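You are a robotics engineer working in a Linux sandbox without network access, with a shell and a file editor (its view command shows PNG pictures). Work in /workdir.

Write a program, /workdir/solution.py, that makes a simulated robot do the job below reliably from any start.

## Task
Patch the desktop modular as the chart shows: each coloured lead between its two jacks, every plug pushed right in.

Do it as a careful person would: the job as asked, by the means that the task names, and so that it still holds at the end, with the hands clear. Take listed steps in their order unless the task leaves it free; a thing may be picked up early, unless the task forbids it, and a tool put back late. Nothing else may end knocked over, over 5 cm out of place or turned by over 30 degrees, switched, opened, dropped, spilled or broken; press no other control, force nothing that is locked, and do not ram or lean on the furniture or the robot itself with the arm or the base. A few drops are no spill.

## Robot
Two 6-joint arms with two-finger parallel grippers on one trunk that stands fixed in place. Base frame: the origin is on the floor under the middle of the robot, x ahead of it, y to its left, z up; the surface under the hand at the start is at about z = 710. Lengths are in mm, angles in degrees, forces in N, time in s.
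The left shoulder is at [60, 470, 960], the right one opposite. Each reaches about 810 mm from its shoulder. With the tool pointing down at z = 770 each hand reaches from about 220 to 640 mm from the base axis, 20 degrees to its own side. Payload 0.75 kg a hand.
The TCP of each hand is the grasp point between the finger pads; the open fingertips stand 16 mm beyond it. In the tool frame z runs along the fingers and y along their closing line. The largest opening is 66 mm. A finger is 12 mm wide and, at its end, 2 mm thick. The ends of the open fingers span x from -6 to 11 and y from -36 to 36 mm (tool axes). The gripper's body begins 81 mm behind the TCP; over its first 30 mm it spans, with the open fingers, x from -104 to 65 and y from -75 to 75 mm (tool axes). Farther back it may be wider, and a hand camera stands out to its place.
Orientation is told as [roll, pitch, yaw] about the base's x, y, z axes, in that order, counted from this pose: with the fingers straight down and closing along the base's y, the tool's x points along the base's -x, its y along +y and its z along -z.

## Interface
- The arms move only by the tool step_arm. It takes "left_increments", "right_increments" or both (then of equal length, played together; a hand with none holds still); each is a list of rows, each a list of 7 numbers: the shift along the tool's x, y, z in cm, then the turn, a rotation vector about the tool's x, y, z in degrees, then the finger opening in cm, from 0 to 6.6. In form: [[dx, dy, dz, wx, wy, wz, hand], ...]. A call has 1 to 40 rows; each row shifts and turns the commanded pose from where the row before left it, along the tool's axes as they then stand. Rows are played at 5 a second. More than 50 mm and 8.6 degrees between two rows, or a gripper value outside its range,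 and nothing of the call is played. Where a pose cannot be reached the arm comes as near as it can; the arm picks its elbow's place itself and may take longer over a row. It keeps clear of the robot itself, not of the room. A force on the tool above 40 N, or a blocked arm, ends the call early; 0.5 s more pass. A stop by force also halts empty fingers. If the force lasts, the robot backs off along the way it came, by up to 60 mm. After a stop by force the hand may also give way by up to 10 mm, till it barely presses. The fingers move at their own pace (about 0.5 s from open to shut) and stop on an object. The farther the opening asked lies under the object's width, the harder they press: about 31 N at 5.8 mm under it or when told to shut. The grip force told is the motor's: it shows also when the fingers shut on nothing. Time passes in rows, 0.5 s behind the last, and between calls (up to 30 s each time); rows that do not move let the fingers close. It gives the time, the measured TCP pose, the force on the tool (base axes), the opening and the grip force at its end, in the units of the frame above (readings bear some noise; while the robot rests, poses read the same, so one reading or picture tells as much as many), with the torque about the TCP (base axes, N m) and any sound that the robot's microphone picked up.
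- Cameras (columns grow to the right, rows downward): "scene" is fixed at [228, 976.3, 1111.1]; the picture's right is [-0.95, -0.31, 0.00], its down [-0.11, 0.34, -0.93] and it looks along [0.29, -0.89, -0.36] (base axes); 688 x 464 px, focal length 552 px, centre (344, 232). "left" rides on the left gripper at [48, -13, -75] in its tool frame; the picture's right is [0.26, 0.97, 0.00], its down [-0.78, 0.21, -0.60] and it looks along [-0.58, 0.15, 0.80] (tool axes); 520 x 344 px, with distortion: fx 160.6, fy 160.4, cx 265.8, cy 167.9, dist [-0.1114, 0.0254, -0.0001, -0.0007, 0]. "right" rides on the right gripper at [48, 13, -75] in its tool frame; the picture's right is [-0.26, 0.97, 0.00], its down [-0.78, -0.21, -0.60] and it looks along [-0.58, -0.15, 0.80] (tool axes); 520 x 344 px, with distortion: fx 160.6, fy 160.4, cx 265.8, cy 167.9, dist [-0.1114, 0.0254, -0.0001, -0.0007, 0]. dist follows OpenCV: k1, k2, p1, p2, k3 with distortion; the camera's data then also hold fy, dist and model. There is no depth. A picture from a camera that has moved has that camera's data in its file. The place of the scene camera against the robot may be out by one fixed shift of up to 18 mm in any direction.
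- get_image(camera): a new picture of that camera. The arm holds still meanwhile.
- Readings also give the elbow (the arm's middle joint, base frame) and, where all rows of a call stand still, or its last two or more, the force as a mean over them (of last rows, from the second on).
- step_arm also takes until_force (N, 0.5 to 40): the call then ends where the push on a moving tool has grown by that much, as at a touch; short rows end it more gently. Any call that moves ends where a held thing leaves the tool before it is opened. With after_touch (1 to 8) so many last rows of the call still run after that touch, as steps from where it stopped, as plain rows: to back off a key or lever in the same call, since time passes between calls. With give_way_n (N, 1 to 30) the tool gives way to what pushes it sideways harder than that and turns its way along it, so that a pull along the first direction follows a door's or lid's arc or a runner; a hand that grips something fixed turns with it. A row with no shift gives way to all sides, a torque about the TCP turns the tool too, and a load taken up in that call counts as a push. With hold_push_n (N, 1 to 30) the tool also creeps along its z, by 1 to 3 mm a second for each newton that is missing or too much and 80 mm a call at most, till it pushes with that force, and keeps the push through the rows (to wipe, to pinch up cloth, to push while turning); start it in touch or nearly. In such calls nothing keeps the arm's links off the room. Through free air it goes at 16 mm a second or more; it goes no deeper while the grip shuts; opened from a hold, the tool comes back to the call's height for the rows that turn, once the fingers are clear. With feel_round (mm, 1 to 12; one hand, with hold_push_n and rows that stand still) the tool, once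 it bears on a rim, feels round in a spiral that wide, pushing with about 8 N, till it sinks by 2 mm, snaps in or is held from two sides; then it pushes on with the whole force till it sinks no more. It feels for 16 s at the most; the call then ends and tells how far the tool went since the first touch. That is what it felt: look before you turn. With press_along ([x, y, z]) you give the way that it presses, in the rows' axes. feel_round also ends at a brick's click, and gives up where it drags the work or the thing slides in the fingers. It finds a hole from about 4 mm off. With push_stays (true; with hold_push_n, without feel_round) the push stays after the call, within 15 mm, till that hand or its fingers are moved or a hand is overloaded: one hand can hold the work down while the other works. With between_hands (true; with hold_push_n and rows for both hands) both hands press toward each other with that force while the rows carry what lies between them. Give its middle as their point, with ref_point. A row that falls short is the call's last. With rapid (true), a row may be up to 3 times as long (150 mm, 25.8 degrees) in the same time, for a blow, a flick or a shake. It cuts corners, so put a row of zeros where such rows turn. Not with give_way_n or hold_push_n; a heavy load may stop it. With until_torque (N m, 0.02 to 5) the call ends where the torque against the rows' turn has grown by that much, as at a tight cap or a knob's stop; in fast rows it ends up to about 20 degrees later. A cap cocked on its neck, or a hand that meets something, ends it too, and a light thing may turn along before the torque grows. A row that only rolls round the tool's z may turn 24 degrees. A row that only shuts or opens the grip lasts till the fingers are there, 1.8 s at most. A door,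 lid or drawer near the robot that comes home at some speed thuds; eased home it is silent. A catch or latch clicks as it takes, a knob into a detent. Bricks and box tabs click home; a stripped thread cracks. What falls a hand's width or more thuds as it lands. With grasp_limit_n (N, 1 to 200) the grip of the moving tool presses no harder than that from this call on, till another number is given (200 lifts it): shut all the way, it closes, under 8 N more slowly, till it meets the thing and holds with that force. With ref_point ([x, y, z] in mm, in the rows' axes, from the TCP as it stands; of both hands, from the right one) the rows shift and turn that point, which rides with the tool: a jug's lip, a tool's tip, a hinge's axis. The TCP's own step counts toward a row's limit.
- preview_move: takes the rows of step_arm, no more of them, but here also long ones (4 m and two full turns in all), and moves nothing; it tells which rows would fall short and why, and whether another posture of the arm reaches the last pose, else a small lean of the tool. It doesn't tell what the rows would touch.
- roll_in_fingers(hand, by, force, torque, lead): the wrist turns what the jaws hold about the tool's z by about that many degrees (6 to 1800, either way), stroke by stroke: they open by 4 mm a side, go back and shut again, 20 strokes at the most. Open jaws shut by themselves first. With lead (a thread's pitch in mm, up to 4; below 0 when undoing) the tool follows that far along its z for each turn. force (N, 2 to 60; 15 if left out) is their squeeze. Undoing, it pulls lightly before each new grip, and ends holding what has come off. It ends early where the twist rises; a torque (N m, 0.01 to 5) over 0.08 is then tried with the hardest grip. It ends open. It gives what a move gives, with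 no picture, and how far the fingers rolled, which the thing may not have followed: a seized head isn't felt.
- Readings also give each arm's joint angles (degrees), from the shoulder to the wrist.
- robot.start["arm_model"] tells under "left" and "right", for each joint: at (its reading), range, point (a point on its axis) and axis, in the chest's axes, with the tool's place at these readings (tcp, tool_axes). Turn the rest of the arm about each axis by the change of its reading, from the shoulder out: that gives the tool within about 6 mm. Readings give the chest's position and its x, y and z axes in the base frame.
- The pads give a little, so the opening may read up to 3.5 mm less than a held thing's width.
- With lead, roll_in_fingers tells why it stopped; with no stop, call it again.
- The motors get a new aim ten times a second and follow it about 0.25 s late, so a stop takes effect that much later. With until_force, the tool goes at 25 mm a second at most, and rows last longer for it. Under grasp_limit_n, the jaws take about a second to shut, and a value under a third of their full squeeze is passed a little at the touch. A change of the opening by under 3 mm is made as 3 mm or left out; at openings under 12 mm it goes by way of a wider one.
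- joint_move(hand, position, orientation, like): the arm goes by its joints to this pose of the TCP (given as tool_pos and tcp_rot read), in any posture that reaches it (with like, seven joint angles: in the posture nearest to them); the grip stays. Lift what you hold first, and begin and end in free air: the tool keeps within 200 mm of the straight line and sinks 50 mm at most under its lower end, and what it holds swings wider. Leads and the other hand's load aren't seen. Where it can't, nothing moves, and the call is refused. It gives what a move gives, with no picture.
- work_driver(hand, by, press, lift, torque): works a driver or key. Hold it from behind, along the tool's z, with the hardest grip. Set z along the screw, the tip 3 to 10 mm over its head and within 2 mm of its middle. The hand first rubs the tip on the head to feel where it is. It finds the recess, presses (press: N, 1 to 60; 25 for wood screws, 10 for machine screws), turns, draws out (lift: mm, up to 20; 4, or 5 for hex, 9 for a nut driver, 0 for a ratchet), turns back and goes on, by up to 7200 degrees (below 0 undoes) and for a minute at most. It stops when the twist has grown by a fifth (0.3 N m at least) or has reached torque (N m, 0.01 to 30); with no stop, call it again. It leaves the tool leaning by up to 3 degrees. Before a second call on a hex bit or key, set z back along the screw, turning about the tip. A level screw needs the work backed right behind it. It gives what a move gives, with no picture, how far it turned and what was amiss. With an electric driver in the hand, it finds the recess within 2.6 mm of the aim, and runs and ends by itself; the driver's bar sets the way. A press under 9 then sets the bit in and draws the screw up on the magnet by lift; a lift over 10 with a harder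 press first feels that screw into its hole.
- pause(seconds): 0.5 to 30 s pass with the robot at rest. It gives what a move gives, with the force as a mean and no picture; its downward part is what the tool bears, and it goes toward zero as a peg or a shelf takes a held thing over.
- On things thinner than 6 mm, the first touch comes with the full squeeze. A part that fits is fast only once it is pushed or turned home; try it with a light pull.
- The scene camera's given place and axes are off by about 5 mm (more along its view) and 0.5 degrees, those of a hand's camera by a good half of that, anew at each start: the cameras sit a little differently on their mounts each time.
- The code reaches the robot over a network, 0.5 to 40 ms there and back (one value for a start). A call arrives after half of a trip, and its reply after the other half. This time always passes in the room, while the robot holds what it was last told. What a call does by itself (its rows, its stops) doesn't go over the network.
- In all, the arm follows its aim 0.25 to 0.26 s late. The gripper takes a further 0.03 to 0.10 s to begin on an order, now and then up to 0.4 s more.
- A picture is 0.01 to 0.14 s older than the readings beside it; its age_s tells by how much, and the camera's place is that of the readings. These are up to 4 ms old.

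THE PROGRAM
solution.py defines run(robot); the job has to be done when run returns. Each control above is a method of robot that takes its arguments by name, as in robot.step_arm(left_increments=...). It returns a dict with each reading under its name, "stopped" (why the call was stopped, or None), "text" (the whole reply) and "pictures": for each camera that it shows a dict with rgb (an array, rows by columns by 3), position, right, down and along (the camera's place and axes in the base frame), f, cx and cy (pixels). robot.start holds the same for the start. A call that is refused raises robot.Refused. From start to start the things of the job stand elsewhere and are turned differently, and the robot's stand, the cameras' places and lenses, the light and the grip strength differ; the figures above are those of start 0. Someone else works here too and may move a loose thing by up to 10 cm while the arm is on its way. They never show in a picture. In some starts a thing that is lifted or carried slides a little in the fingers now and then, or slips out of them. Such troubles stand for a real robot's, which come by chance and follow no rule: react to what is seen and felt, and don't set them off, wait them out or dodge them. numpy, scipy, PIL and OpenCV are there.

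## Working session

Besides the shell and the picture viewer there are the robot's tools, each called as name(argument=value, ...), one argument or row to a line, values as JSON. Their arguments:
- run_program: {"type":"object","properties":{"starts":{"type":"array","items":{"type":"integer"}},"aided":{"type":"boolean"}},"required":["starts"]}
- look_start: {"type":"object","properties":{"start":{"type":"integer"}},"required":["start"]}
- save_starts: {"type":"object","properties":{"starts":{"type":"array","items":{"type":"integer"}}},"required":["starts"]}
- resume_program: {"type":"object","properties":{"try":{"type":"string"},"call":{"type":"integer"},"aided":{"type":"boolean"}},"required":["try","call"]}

Start 0 reads:
time_s: 0.0
left_tool_pos: [441.6, 251.2, 960.3]
left_tcp_rot: [0.5, 0.7, -0.1]
left_ft_force: [0.0, -0.4, 0.4]
left_ft_torque: [-0.01, 0.02, -0.02]
left_opening: 66.1
left_finger_force: 0.1
left_joint angles: [29.9, 18.2, 0.0, 84.7, -0.1, 78.0, 29.7]
left_elbow: [190.0, 395.1, 1226.0]
right_tool_pos: [333.2, -113.5, 1046.1]
right_tcp_rot: [-0.7, 0.7, 0.3]
right_ft_force: [-0.4, 0.2, 0.4]
right_ft_torque: [0.02, -0.01, -0.02]
right_opening: 66.1
right_finger_force: 0.1
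right_joint angles: [52.5, 18.9, 0.0, 67.1, 0.2, 95.1, 52.1]
right_elbow: [152.9, -348.0, 1225.0]
chest position: [-0.0, 0.1, 960.1]
chest axes: [[1.0, 0.0, 0.0], [0.0, 1.0, 0.0], [0.0, 0.0, 1.0]]
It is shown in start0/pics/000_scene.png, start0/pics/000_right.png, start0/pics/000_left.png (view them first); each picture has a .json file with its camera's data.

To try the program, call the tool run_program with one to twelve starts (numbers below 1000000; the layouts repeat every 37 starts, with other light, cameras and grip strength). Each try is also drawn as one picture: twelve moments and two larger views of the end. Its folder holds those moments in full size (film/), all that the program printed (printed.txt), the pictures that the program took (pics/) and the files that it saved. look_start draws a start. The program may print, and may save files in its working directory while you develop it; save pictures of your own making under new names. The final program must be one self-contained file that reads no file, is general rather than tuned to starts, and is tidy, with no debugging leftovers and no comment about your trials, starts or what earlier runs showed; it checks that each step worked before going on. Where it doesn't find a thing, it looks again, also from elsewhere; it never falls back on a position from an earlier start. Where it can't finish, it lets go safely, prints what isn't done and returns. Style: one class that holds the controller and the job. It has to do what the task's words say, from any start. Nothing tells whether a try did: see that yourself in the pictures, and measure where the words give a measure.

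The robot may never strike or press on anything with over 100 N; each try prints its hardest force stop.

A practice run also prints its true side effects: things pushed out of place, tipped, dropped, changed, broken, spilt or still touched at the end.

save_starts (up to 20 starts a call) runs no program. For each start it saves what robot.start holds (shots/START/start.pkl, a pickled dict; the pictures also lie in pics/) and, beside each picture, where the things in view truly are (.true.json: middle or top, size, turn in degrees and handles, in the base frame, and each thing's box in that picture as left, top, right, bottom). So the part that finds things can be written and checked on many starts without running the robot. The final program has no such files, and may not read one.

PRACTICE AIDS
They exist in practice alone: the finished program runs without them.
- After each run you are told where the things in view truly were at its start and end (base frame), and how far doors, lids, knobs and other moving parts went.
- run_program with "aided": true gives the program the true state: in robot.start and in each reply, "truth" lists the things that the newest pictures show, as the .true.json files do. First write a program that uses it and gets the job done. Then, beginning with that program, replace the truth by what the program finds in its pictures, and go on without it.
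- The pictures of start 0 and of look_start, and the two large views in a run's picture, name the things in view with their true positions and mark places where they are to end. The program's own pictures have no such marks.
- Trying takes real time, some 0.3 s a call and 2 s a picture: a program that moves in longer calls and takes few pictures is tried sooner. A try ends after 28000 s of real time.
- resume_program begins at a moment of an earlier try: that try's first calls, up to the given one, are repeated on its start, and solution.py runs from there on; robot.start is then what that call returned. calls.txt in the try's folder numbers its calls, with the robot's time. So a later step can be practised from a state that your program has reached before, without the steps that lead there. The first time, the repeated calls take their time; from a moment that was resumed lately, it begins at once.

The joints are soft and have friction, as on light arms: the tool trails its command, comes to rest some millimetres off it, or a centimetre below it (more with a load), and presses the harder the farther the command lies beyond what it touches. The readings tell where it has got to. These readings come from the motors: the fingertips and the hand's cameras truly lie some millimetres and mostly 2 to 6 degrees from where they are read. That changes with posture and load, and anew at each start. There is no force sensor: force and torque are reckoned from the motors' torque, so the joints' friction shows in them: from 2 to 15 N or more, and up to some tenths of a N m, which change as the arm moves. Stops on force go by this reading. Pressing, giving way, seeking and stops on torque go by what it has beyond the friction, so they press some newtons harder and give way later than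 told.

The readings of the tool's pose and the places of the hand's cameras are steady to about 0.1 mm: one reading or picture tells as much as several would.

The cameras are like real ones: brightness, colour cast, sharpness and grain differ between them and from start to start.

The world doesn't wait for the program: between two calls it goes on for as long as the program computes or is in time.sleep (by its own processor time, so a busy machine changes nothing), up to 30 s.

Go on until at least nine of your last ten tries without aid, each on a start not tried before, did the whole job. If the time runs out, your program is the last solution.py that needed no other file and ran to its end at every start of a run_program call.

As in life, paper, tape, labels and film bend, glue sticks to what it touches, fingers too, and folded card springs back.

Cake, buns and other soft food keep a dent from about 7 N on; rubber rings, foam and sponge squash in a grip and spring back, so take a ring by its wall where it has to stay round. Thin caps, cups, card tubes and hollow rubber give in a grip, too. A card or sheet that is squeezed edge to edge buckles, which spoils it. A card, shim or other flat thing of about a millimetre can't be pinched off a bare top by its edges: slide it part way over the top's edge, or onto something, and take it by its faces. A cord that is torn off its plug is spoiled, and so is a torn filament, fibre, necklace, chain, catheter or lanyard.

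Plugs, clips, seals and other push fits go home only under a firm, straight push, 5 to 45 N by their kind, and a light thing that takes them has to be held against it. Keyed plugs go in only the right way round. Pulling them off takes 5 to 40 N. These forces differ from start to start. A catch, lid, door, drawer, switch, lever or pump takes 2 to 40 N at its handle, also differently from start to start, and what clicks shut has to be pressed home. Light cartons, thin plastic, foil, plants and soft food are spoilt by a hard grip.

```bash
cd /workdir; ls -laR . | head -50; cat start0/pics/*.json; nproc; free -g; python3 -c "import cv2, numpy, scipy; print(cv2.__version__, numpy.__version__, scipy.__version__)"; pip list 2>/dev/null
```

```text
.:
total 16
drwxr-xr-x  4 agent agent 4096 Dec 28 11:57 .
drwxr-xr-x 22 root  root  4096 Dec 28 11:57 ..
drwxr-xr-x  2 agent agent 4096 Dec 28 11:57 pics
drwxr-xr-x  3 agent agent 4096 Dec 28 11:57 start0

./pics:
total 8
drwxr-xr-x 2 agent agent 4096 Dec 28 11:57 .
drwxr-xr-x 4 agent agent 4096 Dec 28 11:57 ..

./start0:
total 12
drwxr-xr-x 3 agent agent 4096 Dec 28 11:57 .
drwxr-xr-x 4 agent agent 4096 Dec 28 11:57 ..
drwxr-xr-x 2 agent agent 4096 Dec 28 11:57 pics

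./start0/pics:
total 1088
drwxr-xr-x 2 agent agent   4096 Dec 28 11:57 .
drwxr-xr-x 3 agent agent   4096 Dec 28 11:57 ..
-rw-r--r-- 1 agent agent    274 Jan  1  1970 000_left.json
-rw-r--r-- 1 agent agent 292772 Jan  1  1970 000_left.png
-rw-r--r-- 1 agent agent    274 Jan  1  1970 000_right.json
-rw-r--r-- 1 agent agent 272089 Jan  1  1970 000_right.png
-rw-r--r-- 1 agent agent    196 Jan  1  1970 000_scene.json
-rw-r--r-- 1 agent agent 524265 Jan  1  1970 000_scene.png
{"position": [393.4, 238.3, 1034.7], "right": [-0.2546, 0.967, 0.0106], "down": [0.7827, 0.1996, 0.5895], "along": [0.568, 0.1584, -0.8076], "f": 160.6, "cx": 265.8, "cy": 167.9, "fy": 160.4, "dist": [-0.1114, 0.0254, -0.0001, -0.0007, 0], "model": "radial", "age_s": 0.036}{"position": [286.1, -99.9, 1121.0], "right": [0.25, 0.9682, -0.0154], "down": [0.7841, -0.193, 0.5898], "along": [0.5681, -0.1595, -0.8074], "f": 160.6, "cx": 265.8, "cy": 167.9, "fy": 160.4, "dist": [-0.1114, 0.0254, -0.0001, -0.0007, 0], "model": "radial", "age_s": 0.04}{"position": [228.0, 976.3, 1111.1], "right": [-0.9516, -0.3074, 0.0], "down": [-0.1103, 0.3414, -0.9334], "along": [0.287, -0.8882, -0.3588], "f": 552.2, "cx": 344.0, "cy": 232.0, "age_s": 0.088}2
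               total        used        free      shared  buff/cache   available
Mem:               3           0           3           0           0           3
Swap:              0           0           0
4.12.0 2.3.5 1.16.1
```

View /workdir/start0/pics/000_scene.png

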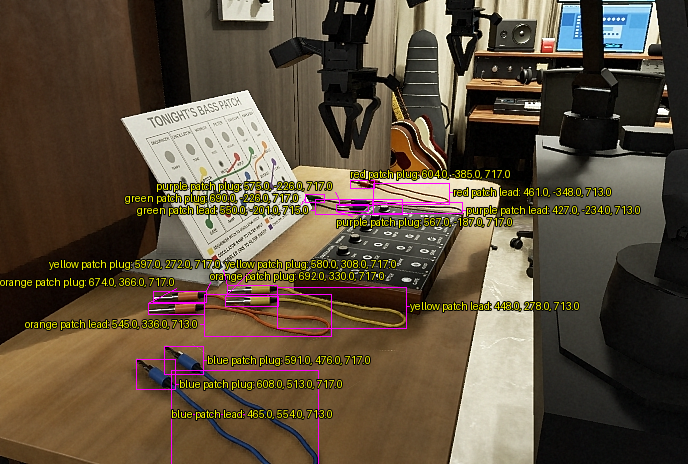

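View /workdir/start0/pics/000_left.png

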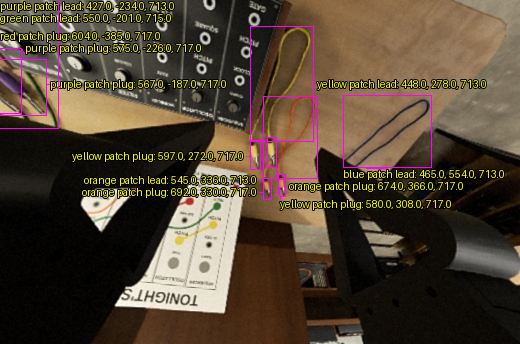

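View /workdir/start0/pics/000_right.png

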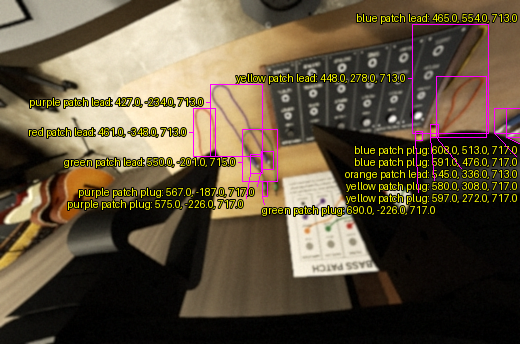

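save_starts(
  starts=[0,1,2,3,4,5,6,7,8,9,10,11,12,13,14,15,16,17,18,19],
)

```text
shots/0: start.pkl, pics/000_scene.true.json, pics/000_right.true.json, pics/000_left.true.json
shots/1: start.pkl, pics/000_scene.true.json, pics/000_right.true.json, pics/000_left.true.json
shots/2: start.pkl, pics/000_scene.true.json, pics/000_right.true.json, pics/000_left.true.json
shots/3: start.pkl, pics/000_scene.true.json, pics/000_right.true.json, pics/000_left.true.json
shots/4: start.pkl, pics/000_scene.true.json, pics/000_right.true.json, pics/000_left.true.json
shots/5: start.pkl, pics/000_scene.true.json, pics/000_right.true.json, pics/000_left.true.json
shots/6: start.pkl, pics/000_scene.true.json, pics/000_right.true.json, pics/000_left.true.json
shots/7: start.pkl, pics/000_scene.true.json, pics/000_right.true.json, pics/000_left.true.json
shots/8: start.pkl, pics/000_scene.true.json, pics/000_right.true.json, pics/000_left.true.json
shots/9: start.pkl, pics/000_scene.true.json, pics/000_right.true.json, pics/000_left.true.json
shots/10: start.pkl, pics/000_scene.true.json, pics/000_right.true.json, pics/000_left.true.json
shots/11: start.pkl, pics/000_scene.true.json, pics/000_right.true.json, pics/000_left.true.json
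shots/12: start.pkl, pics/000_scene.true.json, pics/000_right.true.json, pics/000_left.true.json
shots/13: start.pkl, pics/000_scene.true.json, pics/000_right.true.json, pics/000_left.true.json
shots/14: start.pkl, pics/000_scene.true.json, pics/000_right.true.json, pics/000_left.true.json
shots/15: start.pkl, pics/000_scene.true.json, pics/000_right.true.json, pics/000_left.true.json
shots/16: start.pkl, pics/000_scene.true.json, pics/000_right.true.json, pics/000_left.true.json
shots/17: start.pkl, pics/000_scene.true.json, pics/000_right.true.json, pics/000_left.true.json
shots/18: start.pkl, pics/000_scene.true.json, pics/000_right.true.json, pics/000_left.true.json
shots/19: start.pkl, pics/000_scene.true.json, pics/000_right.true.json, pics/000_left.true.json
```

```bash
cd /workdir; ls shots/0 shots/0/pics; cat shots/0/pics/000_scene.true.json; echo; python3 -c "
import pickle
s=pickle.load(open('shots/0/start.pkl','rb'))
for k,v in s.items():
    if k=='pictures':
        for c,p in v.items(): print(c,{a:(b.shape if a=='rgb' else b) for a,b in p.items()})
    else: print(k,repr(v))
"
```

```text
shots/0:
pics
start.pkl

shots/0/pics:
000_left.json
000_left.png
000_left.true.json
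000_right.json
000_right.png
000_right.true.json
000_scene.json
000_scene.png
000_scene.true.json
{"time_s": 0.0, "things": [{"name": "blue patch lead", "centre": [465.0, 554.0, 713.0], "corners": [[556.0, 492.0, 717.0], [572.0, 528.0, 717.0], [385.0, 609.0, 712.0], [373.0, 582.0, 712.0]], "top_z": 717.0, "box": [171, 370, 318, 464]}, {"name": "blue patch plug", "centre": [608.0, 513.0, 717.0], "size": [14.0, 14.0, 80.0], "yaw": -114.0, "tilt": 90, "foot_top_z": [710.0, 724.0], "box": [136, 359, 175, 389]}, {"name": "blue patch plug", "centre": [591.0, 476.0, 717.0], "size": [14.0, 14.0, 80.0], "yaw": -114.0, "tilt": 90, "foot_top_z": [710.0, 724.0], "box": [164, 346, 203, 374]}, {"name": "orange patch lead", "centre": [545.0, 336.0, 713.0], "corners": [[657.0, 313.0, 717.0], [639.0, 348.0, 717.0], [450.0, 358.0, 712.0], [449.0, 329.0, 712.0]], "top_z": 717.0, "box": [204, 294, 331, 336]}, {"name": "orange patch plug", "centre": [674.0, 366.0, 717.0], "size": [14.0, 14.0, 80.0], "yaw": -63.0, "tilt": 90, "foot_top_z": [710.0, 724.0], "box": [148, 303, 204, 314]}, {"name": "orange patch plug", "centre": [692.0, 330.0, 717.0], "size": [14.0, 14.0, 80.0], "yaw": -63.0, "tilt": 90, "foot_top_z": [710.0, 724.0], "box": [153, 291, 206, 302]}, {"name": "yellow patch lead", "centre": [448.0, 278.0, 713.0], "corners": [[562.0, 256.0, 717.0], [545.0, 292.0, 717.0], [354.0, 303.0, 712.0], [351.0, 275.0, 712.0]], "top_z": 717.0, "box": [277, 287, 406, 328]}, {"name": "yellow patch plug", "centre": [580.0, 308.0, 717.0], "size": [14.0, 14.0, 80.0], "yaw": -66.0, "tilt": 91, "foot_top_z": [710.0, 725.0], "box": [225, 296, 278, 306]}, {"name": "yellow patch plug", "centre": [597.0, 272.0, 717.0], "size": [14.0, 14.0, 80.0], "yaw": -65.0, "tilt": 90, "foot_top_z": [710.0, 724.0], "box":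 [227, 285, 277, 294]}, {"name": "purple patch lead", "centre": [427.0, -234.0, 713.0], "corners": [[337.0, -268.0, 712.0], [536.0, -233.0, 717.0], [529.0, -194.0, 717.0], [331.0, -235.0, 712.0]], "top_z": 717.0, "box": [373, 202, 462, 213]}, {"name": "purple patch plug", "centre": [567.0, -187.0, 717.0], "size": [14.0, 14.0, 80.0], "yaw": -79.0, "tilt": 90, "foot_top_z": [710.0, 724.0], "box": [336, 204, 368, 211]}, {"name": "purple patch plug", "centre": [575.0, -226.0, 717.0], "size": [14.0, 14.0, 80.0], "yaw": -79.0, "tilt": 90, "foot_top_z": [710.0, 724.0], "box": [339, 199, 372, 205]}, {"name": "green patch lead", "centre": [550.0, -201.0, 715.0], "corners": [[652.0, -219.0, 717.0], [659.0, -180.0, 717.0], [466.0, -179.0, 714.0], [463.0, -224.0, 719.0]], "top_z": 719.0, "box": [315, 199, 402, 214]}, {"name": "green patch plug", "centre": [690.0, -226.0, 717.0], "size": [14.0, 14.0, 80.0], "yaw": -101.0, "tilt": 90, "foot_top_z": [710.0, 724.0], "box": [305, 194, 324, 202]}, {"name": "red patch lead", "centre": [461.0, -348.0, 713.0], "corners": [[553.0, -408.0, 717.0], [568.0, -371.0, 717.0], [382.0, -301.0, 712.0], [368.0, -328.0, 712.0]], "top_z": 717.0, "box": [373, 183, 449, 204]}, {"name": "red patch plug", "centre": [604.0, -385.0, 717.0], "size": [14.0, 14.0, 80.0], "yaw": -112.0, "tilt": 90, "foot_top_z": [710.0, 724.0], "box": [350, 180, 374, 188]}]}
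stopped None
text 'time_s: 0.0\nleft_tool_pos: [441.6, 251.2, 960.3]\nleft_tcp_rot: [0.5, 0.7, -0.1]\nleft_ft_force: [0.0, -0.4, 0.4]\nleft_ft_torque: [-0.01, 0.02, -0.02]\nleft_opening: 66.1\nleft_finger_force: 0.1\nleft_joint angles: [29.9, 18.2, 0.0, 84.7, -0.1, 78.0, 29.7]\nleft_elbow: [190.0, 395.1, 1226.0]\nright_tool_pos: [333.2, -113.5, 1046.1]\nright_tcp_rot: [-0.7, 0.7, 0.3]\nright_ft_force: [-0.4, 0.2, 0.4]\nright_ft_torque: [0.02, -0.01, -0.02]\nright_opening: 66.1\nright_finger_force: 0.1\nright_joint angles: [52.5, 18.9, 0.0, 67.1, 0.2, 95.1, 52.1]\nright_elbow: [152.9, -348.0, 1225.0]\nchest position: [-0.0, 0.1, 960.1]\nchest axes: [[1.0, 0.0, 0.0], [0.0, 1.0, 0.0], [0.0, 0.0, 1.0]]'
time_s 0.0
left_tool_pos [441.6, 251.2, 960.3]
left_tcp_rot [0.5, 0.7, -0.1]
left_ft_force [0.0, -0.4, 0.4]
left_ft_torque [-0.01, 0.02, -0.02]
left_opening 66.1
left_finger_force 0.1
left_joint angles [29.9, 18.2, 0.0, 84.7, -0.1, 78.0, 29.7]
left_elbow [190.0, 395.1, 1226.0]
right_tool_pos [333.2, -113.5, 1046.1]
right_tcp_rot [-0.7, 0.7, 0.3]
right_ft_force [-0.4, 0.2, 0.4]
right_ft_torque [0.02, -0.01, -0.02]
right_opening 66.1
right_finger_force 0.1
right_joint angles [52.5, 18.9, 0.0, 67.1, 0.2, 95.1, 52.1]
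right_elbow [152.9, -348.0, 1225.0]
chest position [-0.0, 0.1, 960.1]
chest axes [[1.0, 0.0, 0.0], [0.0, 1.0, 0.0], [0.0, 0.0, 1.0]]
scene {'position': array([ 228. ,  976.3, 1111.1]), 'right': array([-0.9516, -0.3074,  0.    ]), 'down': array([-0.1103,  0.3414, -0.9334]), 'along': array([ 0.287 , -0.8882, -0.3588]), 'f': 552.2, 'cx': 344.0, 'cy': 232.0, 'age_s': 0.088, 'rgb': (464, 688, 3)}
right {'position': array([ 286.1,  -99.9, 1121. ]), 'right': array([ 0.25  ,  0.9682, -0.0154]), 'down': array([ 0.7841, -0.193 ,  0.5898]), 'along': array([ 0.5681, -0.1595, -0.8074]), 'f': 160.6, 'cx': 265.8, 'cy': 167.9, 'fy': 160.4, 'dist': array([-1.114e-01,  2.540e-02, -1.000e-04, -7.000e-04,  0.000e+00]), 'model': 'radial', 'age_s': 0.04, 'rgb': (344, 520, 3)}
left {'position': array([ 393.4,  238.3, 1034.7]), 'right': array([-0.2546,  0.967 ,  0.0106]), 'down': array([0.7827, 0.1996, 0.5895]), 'along': array([ 0.568 ,  0.1584, -0.8076]), 'f': 160.6, 'cx': 265.8, 'cy': 167.9, 'fy': 160.4, 'dist': array([-1.114e-01,  2.540e-02, -1.000e-04, -7.000e-04,  0.000e+00]), 'model': 'radial', 'age_s': 0.036, 'rgb': (344, 520, 3)}
arm_model {'left': {'at': [29.87, 18.18, 0.0, 84.68, -0.07, 77.99, 29.71], 'range': [[-175.0, 175.0], [-104.0, 70.0], [0.0, 0.0], [2.0, 178.0], [-175.0, 175.0], [-105.0, 126.0], [-175.0, 175.0]], 'point': [[60.0, 470.0, -48.1], [60.0, 470.0, 0.0], [60.0, 470.0, 0.0], [190.2, 395.2, 266.4], [359.3, 298.1, 221.9], [443.8, 249.6, 199.7], [442.6, 250.4, 94.9]], 'axis': [[0.0, 0.0, -1.0], [0.498, 0.8672, 0.0], [0.0, 0.0, 0.0], [0.498, 0.8672, 0.0], [-0.8454, 0.4855, 0.2226], [0.4983, 0.867, 0.0012], [0.0123, -0.0085, 0.9999]], 'slides': [False, False, False, False, False, False, False], 'tcp': [441.5, 251.2, 0.0], 'tool_axes': [[-0.9999, 0.0022, 0.0115], [0.0023, 1.0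, 0.0085], [-0.0115, 0.0085, -0.9999]]}, 'right': {'at': [52.46, 18.88, 0.0, 67.06, 0.15, 95.08, 52.11], 'range': [[-175.0, 175.0], [-104.0, 70.0], [0.0, 0.0], [2.0, 178.0], [-175.0, 175.0], [-105.0, 126.0], [-175.0, 175.0]], 'point': [[60.0, -470.0, -48.0], [60.0, -470.0, 0.0], [60.0, -470.0, 0.0], [153.5, -348.4, 264.6], [275.0, -190.2, 278.8], [335.8, -111.1, 285.8], [334.5, -112.4, 181.1]], 'axis': [[0.0, 0.0, 1.0], [-0.7929, 0.6093, 0.0], [0.0, 0.0, 0.0], [-0.7929, 0.6093, 0.0], [0.6078, 0.7909, 0.0708], [-0.793, 0.6092, 0.0026], [-0.0129, -0.0125, -0.9998]], 'slides': [False, False, False, False, False, False, False], 'tcp': [333.3, -113.6, 86.1], 'tool_axes': [[-0.9999, -0.0053, 0.0122], [-0.0055, 0.9999, -0.0124], [-0.0121, -0.0125, -0.9998]]}}
```

save_starts(
  starts=[20,21,22,23,24,25,26,27,28,29,30,31,32,33,34,35,36],
)

```text
shots/20: start.pkl, pics/000_scene.true.json, pics/000_right.true.json, pics/000_left.true.json
shots/21: start.pkl, pics/000_scene.true.json, pics/000_right.true.json, pics/000_left.true.json
shots/22: start.pkl, pics/000_scene.true.json, pics/000_right.true.json, pics/000_left.true.json
shots/23: start.pkl, pics/000_scene.true.json, pics/000_right.true.json, pics/000_left.true.json
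shots/24: start.pkl, pics/000_scene.true.json, pics/000_right.true.json, pics/000_left.true.json
shots/25: start.pkl, pics/000_scene.true.json, pics/000_right.true.json, pics/000_left.true.json
shots/26: start.pkl, pics/000_scene.true.json, pics/000_right.true.json, pics/000_left.true.json
shots/27: start.pkl, pics/000_scene.true.json, pics/000_right.true.json, pics/000_left.true.json
shots/28: start.pkl, pics/000_scene.true.json, pics/000_right.true.json, pics/000_left.true.json
shots/29: start.pkl, pics/000_scene.true.json, pics/000_right.true.json, pics/000_left.true.json
shots/30: start.pkl, pics/000_scene.true.json, pics/000_right.true.json, pics/000_left.true.json
shots/31: start.pkl, pics/000_scene.true.json, pics/000_right.true.json, pics/000_left.true.json
shots/32: start.pkl, pics/000_scene.true.json, pics/000_right.true.json, pics/000_left.true.json
shots/33: start.pkl, pics/000_scene.true.json, pics/000_right.true.json, pics/000_left.true.json
shots/34: start.pkl, pics/000_scene.true.json, pics/000_right.true.json, pics/000_left.true.json
shots/35: start.pkl, pics/000_scene.true.json, pics/000_right.true.json, pics/000_left.true.json
shots/36: start.pkl, pics/000_scene.true.json, pics/000_right.true.json, pics/000_left.true.json
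```

```bash
cd /workdir; mkdir -p v; cat > montage.py <<'E'
import sys,cv2,numpy as np
def montage(ims,cols,scale=1,labels=None):
    h=max(i.shape[0] for i in ims);w=max(i.shape[1] for i in ims)
    rows=(len(ims)+cols-1)//cols
    M=np.zeros((rows*h,cols*w,3),np.uint8)
    for k,i in enumerate(ims):
        M[k//cols*h:k//cols*h+i.shape[0],k%cols*w:k%cols*w+i.shape[1]]=i
        if labels: cv2.putText(M,str(labels[k]),(k%cols*w+3,k//cols*h+16),0,0.55,(0,255,255),1,cv2.LINE_AA)
    if scale!=1: M=cv2.resize(M,None,fx=scale,fy=scale,interpolation=cv2.INTER_AREA if scale<1 else cv2.INTER_CUBIC)
    return M
if __name__=='__main__':
    out,cols,scale=sys.argv[1],int(sys.argv[2]),float(sys.argv[3])
    fs=sys.argv[4:]
    cv2.imwrite(out,montage([cv2.imread(f) for f in fs],cols,scale,[f[-26:] for f in fs]))
E
python3 montage.py v/a.png 3 1 shots/{0,1,2,3,4,5,6,7,8}/pics/000_scene.png
python3 - <<'E'
import cv2
i=cv2.imread('shots/0/pics/000_scene.png')
cv2.imwrite('v/b.png',cv2.resize(i[70:350,100:500],None,fx=4,fy=4,interpolation=cv2.INTER_CUBIC))
E
python3 - <<'E'
import json,glob
for s in range(37):
    names=set()
    for f in glob.glob(f'shots/{s}/pics/*.true.json'):
        for t in json.load(open(f))['things']: names.add(t['name'])
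    print(s,sorted(n.replace(' patch lead','') for n in names if 'plug' not in n))
E
```

```text
0 ['blue', 'green', 'orange', 'purple', 'red', 'yellow']
1 ['blue', 'green', 'orange', 'purple', 'red', 'yellow']
2 ['blue', 'green', 'orange', 'purple', 'red', 'yellow']
3 ['blue', 'green', 'orange', 'purple', 'red', 'yellow']
4 ['blue', 'green', 'orange', 'purple', 'red', 'yellow']
5 ['blue', 'green', 'orange', 'purple', 'red', 'yellow']
6 ['blue', 'green', 'orange', 'purple', 'red', 'yellow']
7 ['blue', 'green', 'orange', 'purple', 'red', 'yellow']
8 ['blue', 'green', 'orange', 'purple', 'red', 'yellow']
9 ['blue', 'green', 'orange', 'purple', 'red', 'yellow']
10 ['blue', 'green', 'orange', 'purple', 'red', 'yellow']
11 ['blue', 'green', 'orange', 'purple', 'red', 'yellow']
12 ['blue', 'green', 'orange', 'purple', 'red', 'yellow']
13 ['blue', 'green', 'orange', 'purple', 'red', 'yellow']
14 ['blue', 'green', 'orange', 'purple', 'red', 'yellow']
15 ['blue', 'green', 'orange', 'purple', 'red', 'yellow']
16 ['blue', 'green', 'orange', 'purple', 'red', 'yellow']
17 ['blue', 'green', 'orange', 'purple', 'red', 'yellow']
18 ['blue', 'green', 'orange', 'purple', 'red', 'yellow']
19 ['blue', 'green', 'orange', 'purple', 'red', 'yellow']
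20 ['blue', 'green', 'orange', 'purple', 'red', 'yellow']
21 ['blue', 'green', 'orange', 'purple', 'red', 'yellow']
22 ['blue', 'green', 'orange', 'purple', 'red', 'yellow']
23 ['blue', 'green', 'orange', 'purple', 'red', 'yellow']
24 ['blue', 'green', 'orange', 'purple', 'red', 'yellow']
25 ['blue', 'green', 'orange', 'purple', 'red', 'yellow']
26 ['blue', 'green', 'orange', 'purple', 'red', 'yellow']
27 ['blue', 'green', 'orange', 'purple', 'red', 'yellow']
28 ['blue', 'green', 'orange', 'purple', 'red', 'yellow']
29 ['blue', 'green', 'orange', 'purple', 'red', 'yellow']
30 ['blue', 'green', 'orange', 'purple', 'red', 'yellow']
31 ['blue', 'green', 'orange', 'purple', 'red', 'yellow']
32 ['blue', 'green', 'orange', 'purple', 'red', 'yellow']
33 ['blue', 'green', 'orange', 'purple', 'red', 'yellow']
34 ['blue', 'green', 'orange', 'purple', 'red', 'yellow']
35 ['blue', 'green', 'orange', 'purple', 'red', 'yellow']
36 ['blue', 'green', 'orange', 'purple', 'red', 'yellow']
```

View /workdir/v/a.png

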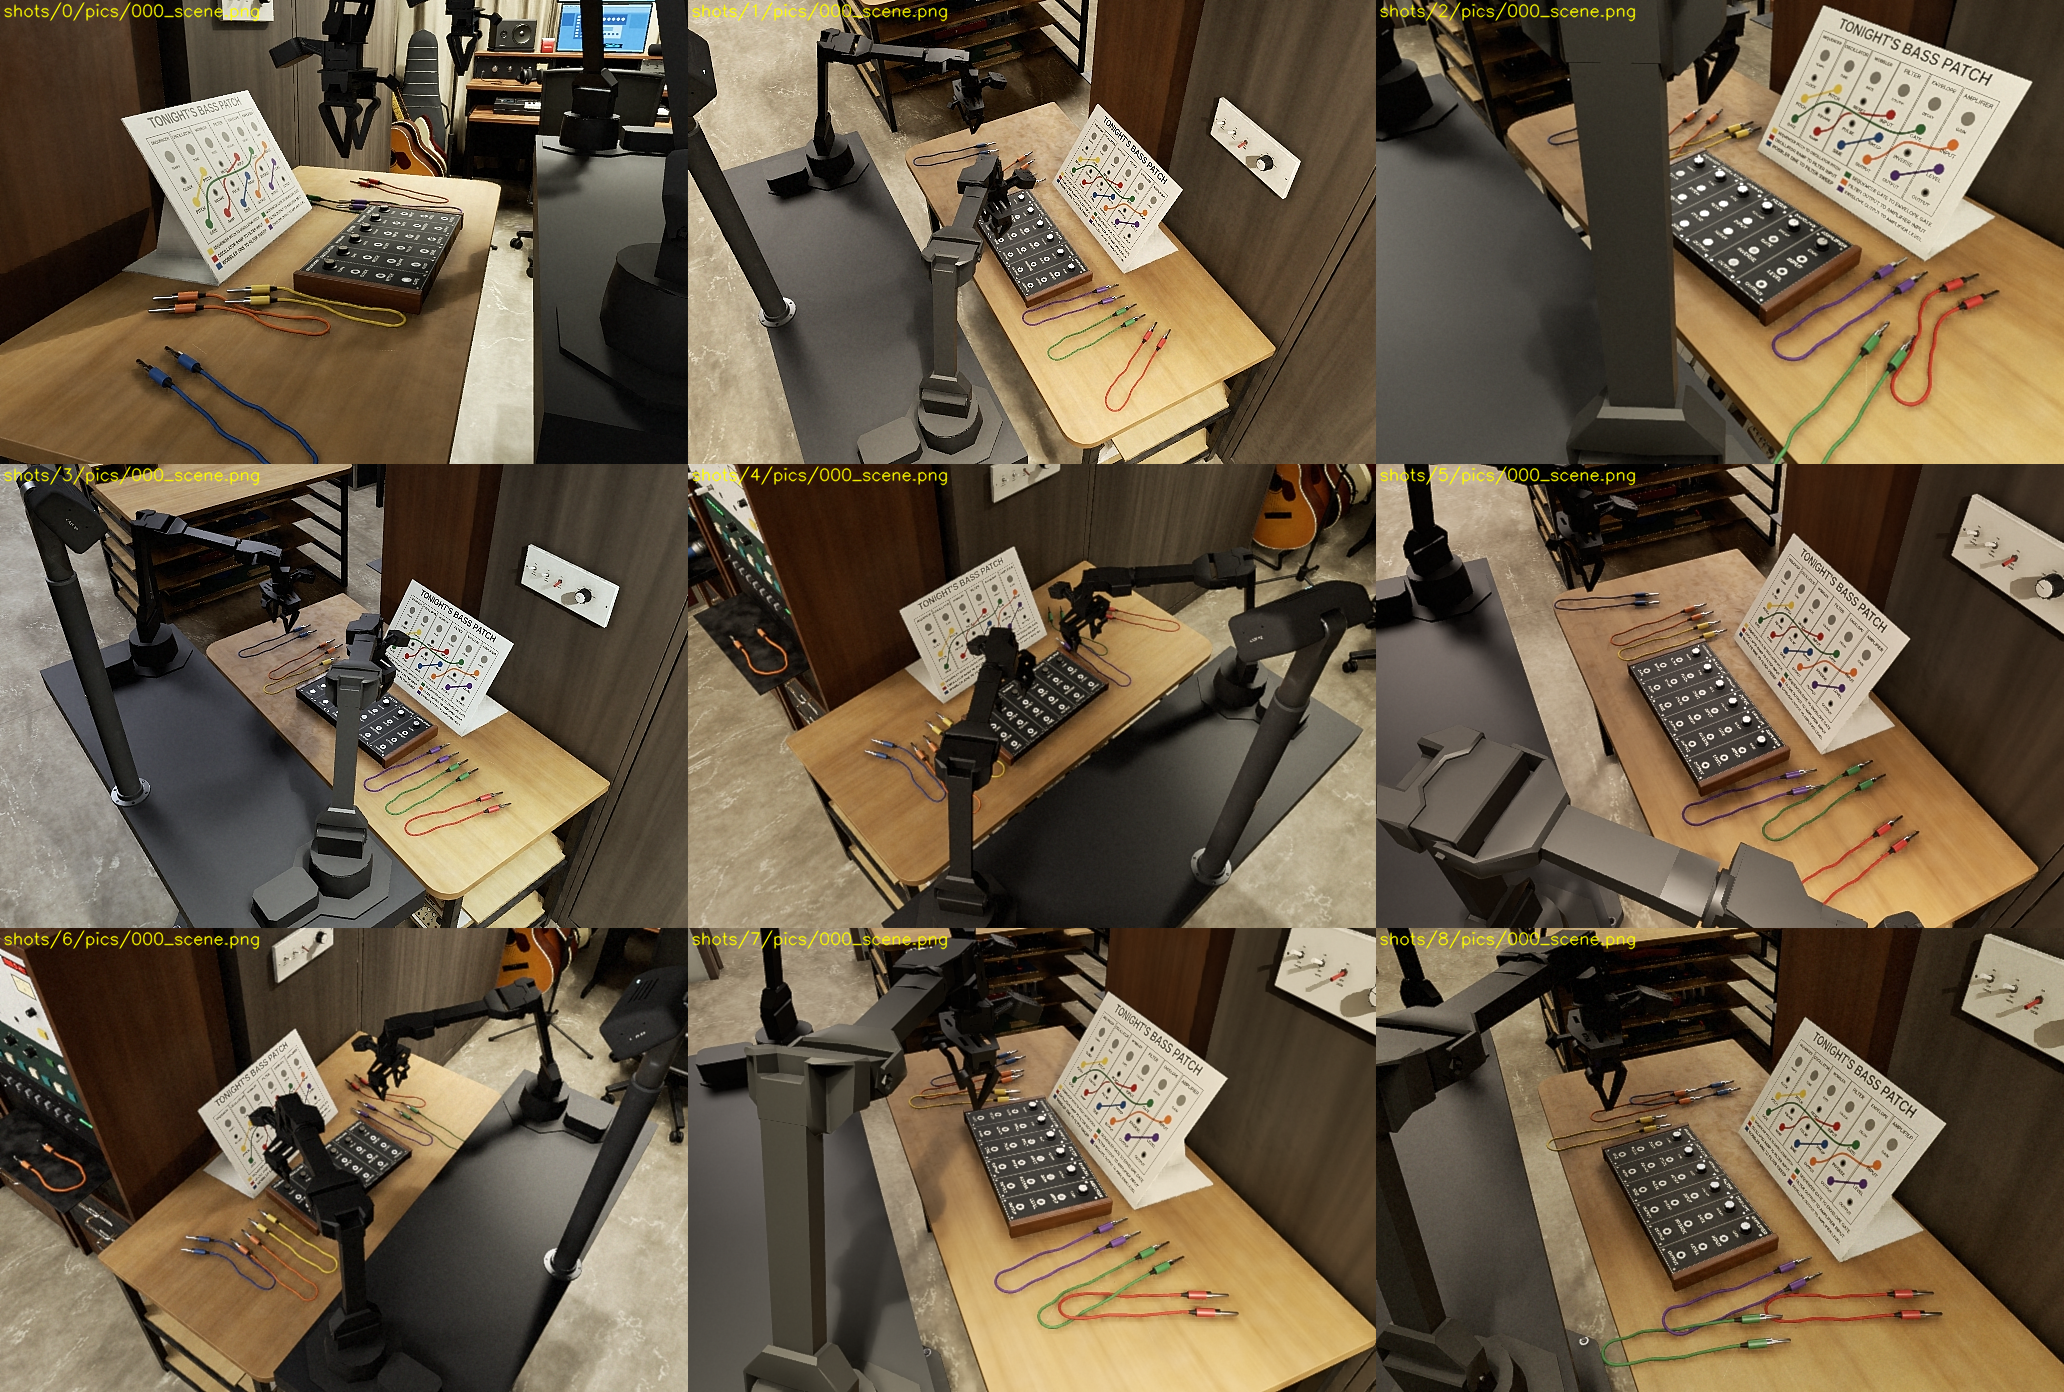

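View /workdir/v/b.png

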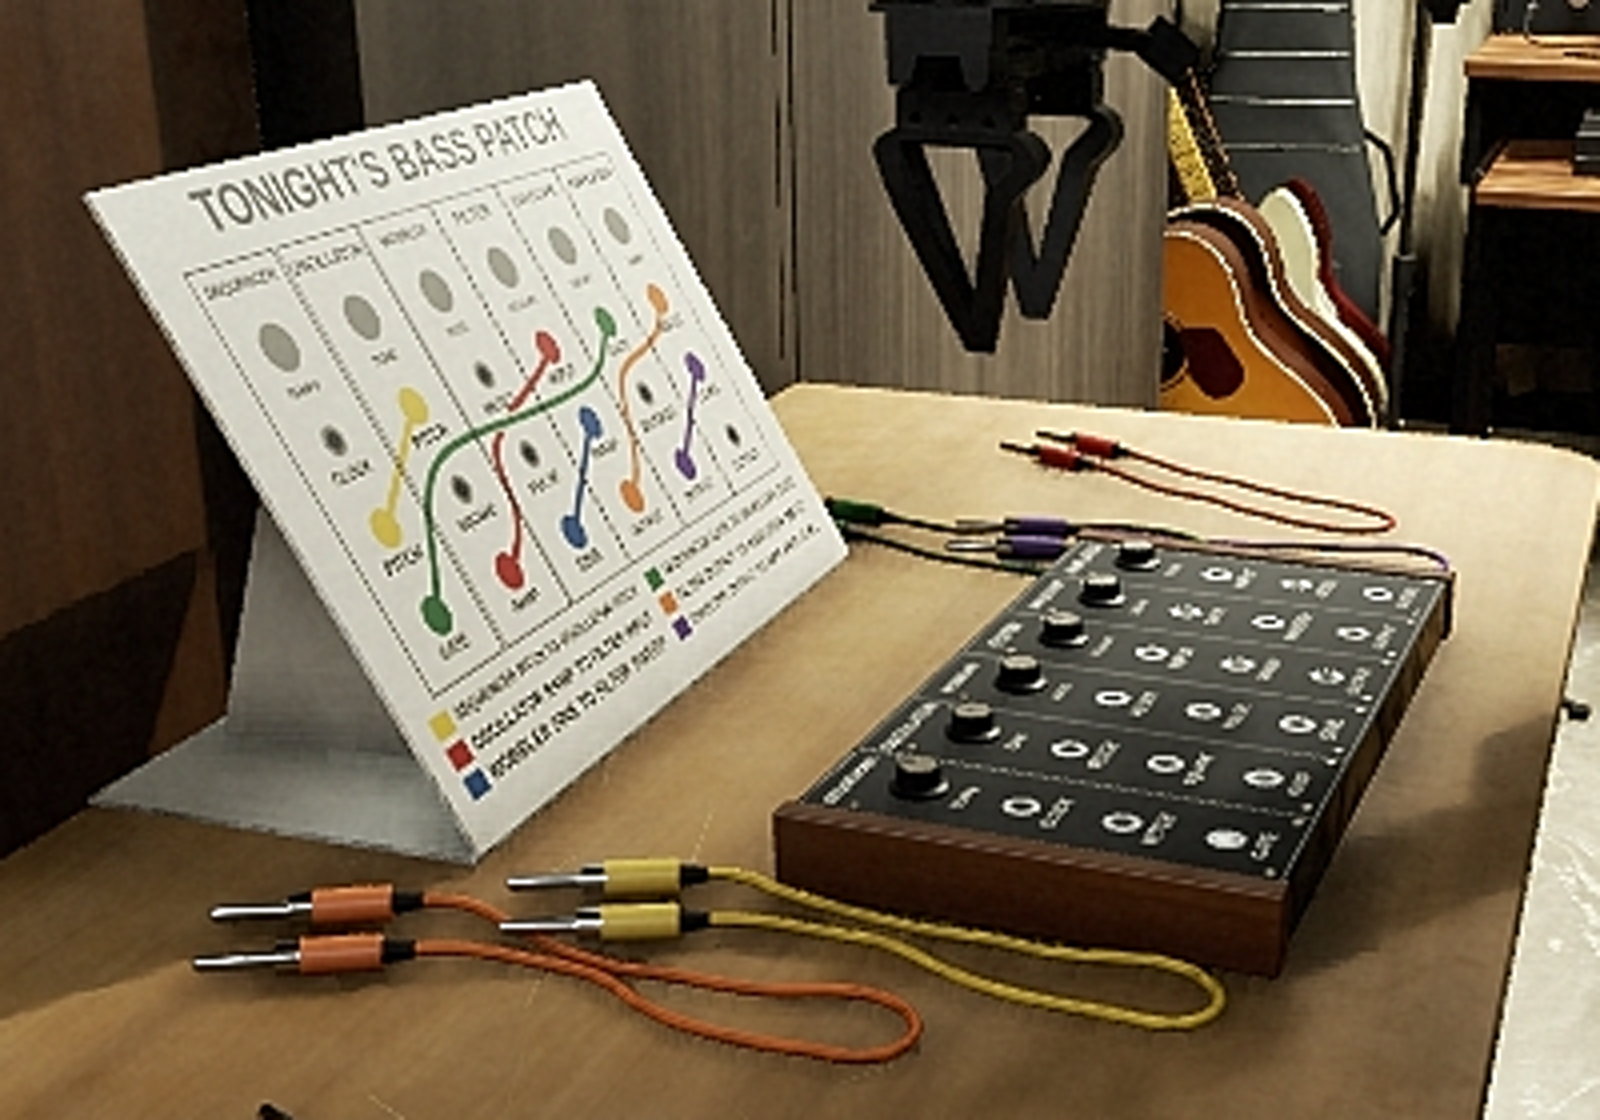

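```bash
cd /workdir; python3 montage.py v/a.png 4 0.75 shots/{9..24}/pics/000_scene.png; python3 montage.py v/b.png 4 0.75 shots/{25..36}/pics/000_scene.png
python3 - <<'E'
import json,glob,pickle,numpy as np
for s in range(37):
    T={}
    for f in glob.glob(f'shots/{s}/pics/*.true.json'):
        for t in json.load(open(f))['things']:
            if 'plug' in t['name']: T[(t['name'][:1],tuple(t['centre']))]=t
    st=pickle.load(open(f'shots/{s}/start.pkl','rb'))
    print(s,st['chest position'],' '.join(f"{k[0]}({k[1][0]:.0f},{k[1][1]:.0f},{k[1][2]:.0f}|{T[k]['yaw']+90:.0f})" for k in sorted(T)))
E
```

```text
0 [-0.0, 0.1, 960.1] b(591,476,717|-24) b(608,513,717|-24) g(690,-226,717|-11) o(674,366,717|27) o(692,330,717|27) p(567,-187,717|11) p(575,-226,717|11) r(604,-385,717|-22) y(580,308,717|24) y(597,272,717|25)
1 [-0.1, 0.1, 960.0] b(558,442,717|-11) b(565,481,717|-11) g(614,-319,717|2) g(615,-359,717|2) o(646,323,717|21) o(656,364,717|17) p(601,-274,717|-8) p(606,-234,717|-8) y(618,273,717|-5) y(631,235,717|-1)
2 [0.0, -0.1, 960.1] b(557,439,717|3) b(559,399,717|3) g(454,-368,717|13) g(463,-407,717|14) o(615,321,717|23) o(651,284,717|26) p(580,-325,717|0) p(580,-285,717|0) y(665,186,716|-5) y(666,216,716|-3)
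3 [-0.2, -0.1, 959.9] b(582,444,717|-2) b(583,484,717|-2) g(558,-356,717|-3) g(560,-317,717|-3) o(601,357,717|5) o(604,317,717|5) p(559,-278,717|-7) p(564,-238,717|-7) y(552,231,717|-4) y(555,271,717|-4)
4 [0.1, 0.1, 960.3] b(626,338,717|30) b(646,303,717|30) g(693,-431,717|-36) g(716,-398,717|-36) o(554,211,717|-5) o(558,251,717|-5) p(584,-337,717|1) r(592,-526,717|30) y(595,169,717|5) y(599,129,717|5)
5 [-0.3, -0.2, 959.9] b(534,390,717|-20) b(547,428,717|-20) g(732,-328,717|3) g(734,-368,717|3) o(646,314,717|4) o(649,274,717|4) p(607,-327,717|-11) p(615,-288,717|-11) y(648,191,717|-1) y(648,231,717|-1)
6 [0.1, -0.0, 959.9] b(597,438,717|28) b(615,402,717|28) g(426,-357,717|-8) g(432,-318,717|-8) o(505,318,717|-5) o(509,358,717|-5) p(545,-285,717|0) p(545,-244,717|0) y(515,238,717|-2) y(516,278,717|-2)
7 [0.0, -0.1, 960.2] b(613,523,717|13) b(622,484,717|13) g(605,-270,717|7) g(610,-309,717|8) o(576,390,717|8) o(587,421,717|-2) p(565,-187,717|6) p(569,-227,717|6) y(536,297,717|-17) y(541,334,717|-21)
8 [0.0, -0.0, 960.2] b(701,222,717|0) b(701,262,717|0) g(452,-458,717|-17) g(462,-415,718|-17) o(596,223,717|-2) o(597,263,717|-3) p(566,-382,717|3) p(568,-343,717|2) y(478,144,717|-5) y(481,184,717|-5)
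9 [-0.1, 0.2, 960.2] b(686,390,717|-30) b(706,425,717|-30) g(532,-343,717|0) g(532,-303,717|0) o(548,367,717|6) o(552,336,717|5) p(664,-254,717|-19) p(677,-216,717|-19) y(514,246,717|-14) y(520,277,717|-19)
10 [0.1, -0.1, 960.0] b(701,364,717|-5) b(705,404,717|-5) g(575,-311,717|0) g(576,-271,717|0) o(559,409,717|13) o(564,375,717|13) p(563,-233,717|0) p(563,-193,717|0) y(568,289,717|0) y(569,324,717|0)
11 [0.0, -0.1, 960.0] b(482,358,717|-24) b(499,395,717|-23) g(439,-363,717|13) g(442,-387,717|22) o(565,283,717|-26) o(582,319,717|-26) p(548,-284,717|2) p(550,-324,717|2) y(515,176,717|-1) y(515,216,717|-1)
12 [-0.1, 0.1, 960.1] b(528,547,717|11) b(536,508,717|11) g(580,-255,717|0) g(580,-215,717|0) o(689,446,717|14) o(699,407,717|14) p(539,-185,717|-1) p(540,-145,717|-1) y(554,326,717|-2) y(555,366,717|-2)
13 [0.1, 0.1, 960.1] b(482,478,717|15) b(493,439,717|15) g(630,-350,717|-14) g(640,-312,717|-14) o(529,367,717|1) o(530,327,717|1) p(506,-231,717|21) p(520,-268,717|21) y(588,281,717|12) y(597,242,717|12)
14 [-0.1, 0.1, 960.0] b(677,436,717|-9) b(683,475,717|-9) g(666,-246,717|2) g(667,-286,717|2) o(491,372,717|-5) o(494,412,717|-5) p(558,-175,717|6) p(562,-215,717|6) y(636,336,717|13) y(646,297,717|13)
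15 [0.1, -0.1, 959.9] b(523,441,717|18) b(536,402,717|18) g(467,-310,717|23) g(482,-347,717|23) o(630,321,717|-22) o(645,358,717|-22) p(640,-230,717|23) p(656,-267,717|23) y(580,235,717|0) y(580,275,717|0)
16 [-0.1, 0.1, 960.1] b(439,466,717|35) b(460,422,717|39) g(686,-321,717|0) g(687,-281,717|-1) o(529,327,716|-7) o(534,358,717|-5) p(568,-275,717|-7) p(576,-237,717|-1) y(583,235,717|-9) y(589,274,717|-9)
17 [0.2, -0.0, 960.0] b(445,365,717|-5) b(462,404,717|-1) g(523,-364,717|8) g(529,-403,717|8) o(534,313,717|-6) o(535,274,717|-8) p(569,-314,717|-7) p(574,-274,717|-7) y(561,186,717|-6) y(565,226,717|-6)
18 [0.1, -0.1, 960.0] b(489,431,717|5) b(493,391,717|5) g(541,-314,717|6) g(545,-354,717|6) o(548,302,717|-8) o(562,347,717|2) p(645,-276,717|-16) p(656,-237,717|-16) y(580,275,717|-1) y(582,235,717|0)
19 [0.0, 0.1, 960.1] b(576,435,717|-21) b(590,472,717|-21) g(554,-318,717|6) g(558,-358,717|6) o(592,394,717|18) o(605,345,717|14) p(578,-264,717|-8) p(584,-224,717|-8) y(608,234,717|-26) y(647,265,717|-34)
20 [0.1, 0.1, 960.0] b(447,423,717|-23) b(463,460,717|-23) g(578,-364,717|-2) g(581,-324,717|0) o(635,307,717|22) o(649,270,717|22) p(519,-238,717|7) p(524,-278,717|7) y(492,295,717|0) y(493,255,717|0)
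21 [0.0, -0.2, 959.9] b(701,425,717|-33) b(723,459,717|-33) g(572,-264,717|6) g(576,-304,717|6) o(472,365,717|-12) o(480,404,717|-12) p(529,-230,717|1) p(529,-190,717|1) y(648,310,717|11) y(656,270,717|11)
22 [-0.0, -0.0, 960.3] b(724,347,717|31) b(744,313,717|31) g(620,-320,717|8) g(626,-360,717|8) o(586,328,717|-12) o(595,367,717|-12) p(642,-241,717|7) p(647,-281,717|7) y(625,279,717|4) y(628,239,717|4)
23 [-0.0, -0.0, 960.0] b(527,348,717|-16) b(537,387,717|-16) g(524,-394,717|-10) g(531,-355,717|-10) o(619,277,717|-10) o(626,317,717|-10) p(637,-314,717|-6) p(641,-274,717|-6) y(517,225,717|7) y(522,185,717|7)
24 [0.2, -0.1, 959.9] b(657,518,717|-27) b(675,554,717|-27) g(684,-156,717|2) g(685,-196,717|2) o(507,473,717|-6) o(511,513,717|-6) p(557,-137,717|1) p(558,-177,717|1) y(619,403,717|17) y(630,365,717|17)
25 [0.1, 0.0, 960.2] b(656,331,717|1) b(657,291,717|1) g(420,-308,717|18) g(432,-346,717|16) o(479,316,717|-13) o(488,355,717|-13) p(516,-231,717|1) p(517,-271,717|1) y(580,195,717|-8) y(586,235,717|-8)
26 [0.0, 0.1, 960.1] b(503,557,717|6) b(507,517,717|6) g(521,-258,717|-1) g(521,-218,717|-1) o(615,458,717|3) o(617,418,717|3) p(476,-139,717|3) p(479,-179,717|3) y(548,377,717|3) y(550,337,717|3)
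27 [-0.1, 0.1, 960.0] b(479,405,717|-25) b(496,442,717|-25) g(580,-303,717|5) g(584,-342,717|4) o(639,368,717|32) o(660,334,717|32) p(650,-214,717|13) p(659,-253,717|13) y(566,239,717|-7) y(571,279,717|-7)
28 [0.0, 0.0, 960.0] b(659,498,717|4) b(661,458,717|4) g(503,-323,717|-16) g(507,-264,717|-4) o(671,411,717|14) o(681,372,717|9) p(591,-223,717|-18) p(603,-184,717|-18) y(583,288,717|4) y(585,302,717|1)
29 [-0.2, -0.0, 960.0] b(536,368,717|30) b(557,334,717|32) g(511,-456,717|13) g(526,-417,717|5) o(548,235,717|2) o(550,279,717|-7) p(608,-373,717|-5) p(612,-333,717|-5) y(542,133,717|-8) y(547,173,717|-8)
30 [0.1, -0.1, 959.9] b(550,509,717|5) b(553,469,717|5) g(573,-301,717|-17) g(591,-251,717|-18) o(565,406,717|18) o(572,373,717|16) p(622,-154,717|16) p(633,-191,717|9) y(514,264,717|168) y(527,290,717|197)
31 [-0.1, -0.1, 960.1] b(644,446,717|14) b(654,408,717|14) g(661,-328,717|36) g(684,-361,717|36) o(541,328,717|-16) o(552,366,717|-16) p(570,-227,717|6) p(574,-267,717|6) y(589,246,717|1) y(589,286,717|1)
32 [0.0, -0.1, 960.1] b(570,396,717|27) b(588,361,717|27) g(527,-370,717|2) g(529,-410,717|2) o(464,255,717|0) o(464,295,717|0) p(551,-283,717|8) p(557,-323,717|8) y(530,185,717|0) y(530,225,717|0)
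33 [-0.2, 0.2, 960.1] b(595,366,717|35) b(619,336,717|38) g(670,-423,717|25) g(687,-460,717|25) o(556,190,719|168) o(558,247,716|195) p(589,-315,717|3) p(591,-355,717|3) y(580,135,717|0) y(580,175,717|0)
34 [-0.0, -0.2, 960.0] b(627,417,717|-6) b(631,456,717|-6) g(524,-349,717|-18) g(537,-311,717|-18) o(557,323,717|-3) o(559,363,717|-3) p(668,-252,717|-29) p(687,-218,717|-29) y(549,289,717|4) y(552,249,717|4)
35 [0.1, 0.0, 960.1] b(632,213,717|-15) b(642,252,717|-14) g(437,-414,720|179) g(437,-392,717|195) o(527,264,717|-12) o(535,304,717|-12) p(537,-279,717|8) p(540,-319,717|8) y(513,185,717|-1) y(513,225,717|-1)
36 [-0.2, -0.1, 960.0] b(601,421,717|-27) b(619,457,717|-27) g(677,-353,717|-8) g(683,-314,717|-8) o(680,274,717|-10) o(687,313,717|-10) p(580,-275,717|0) p(580,-235,717|0) y(571,244,717|-8) y(577,284,717|-8)
```

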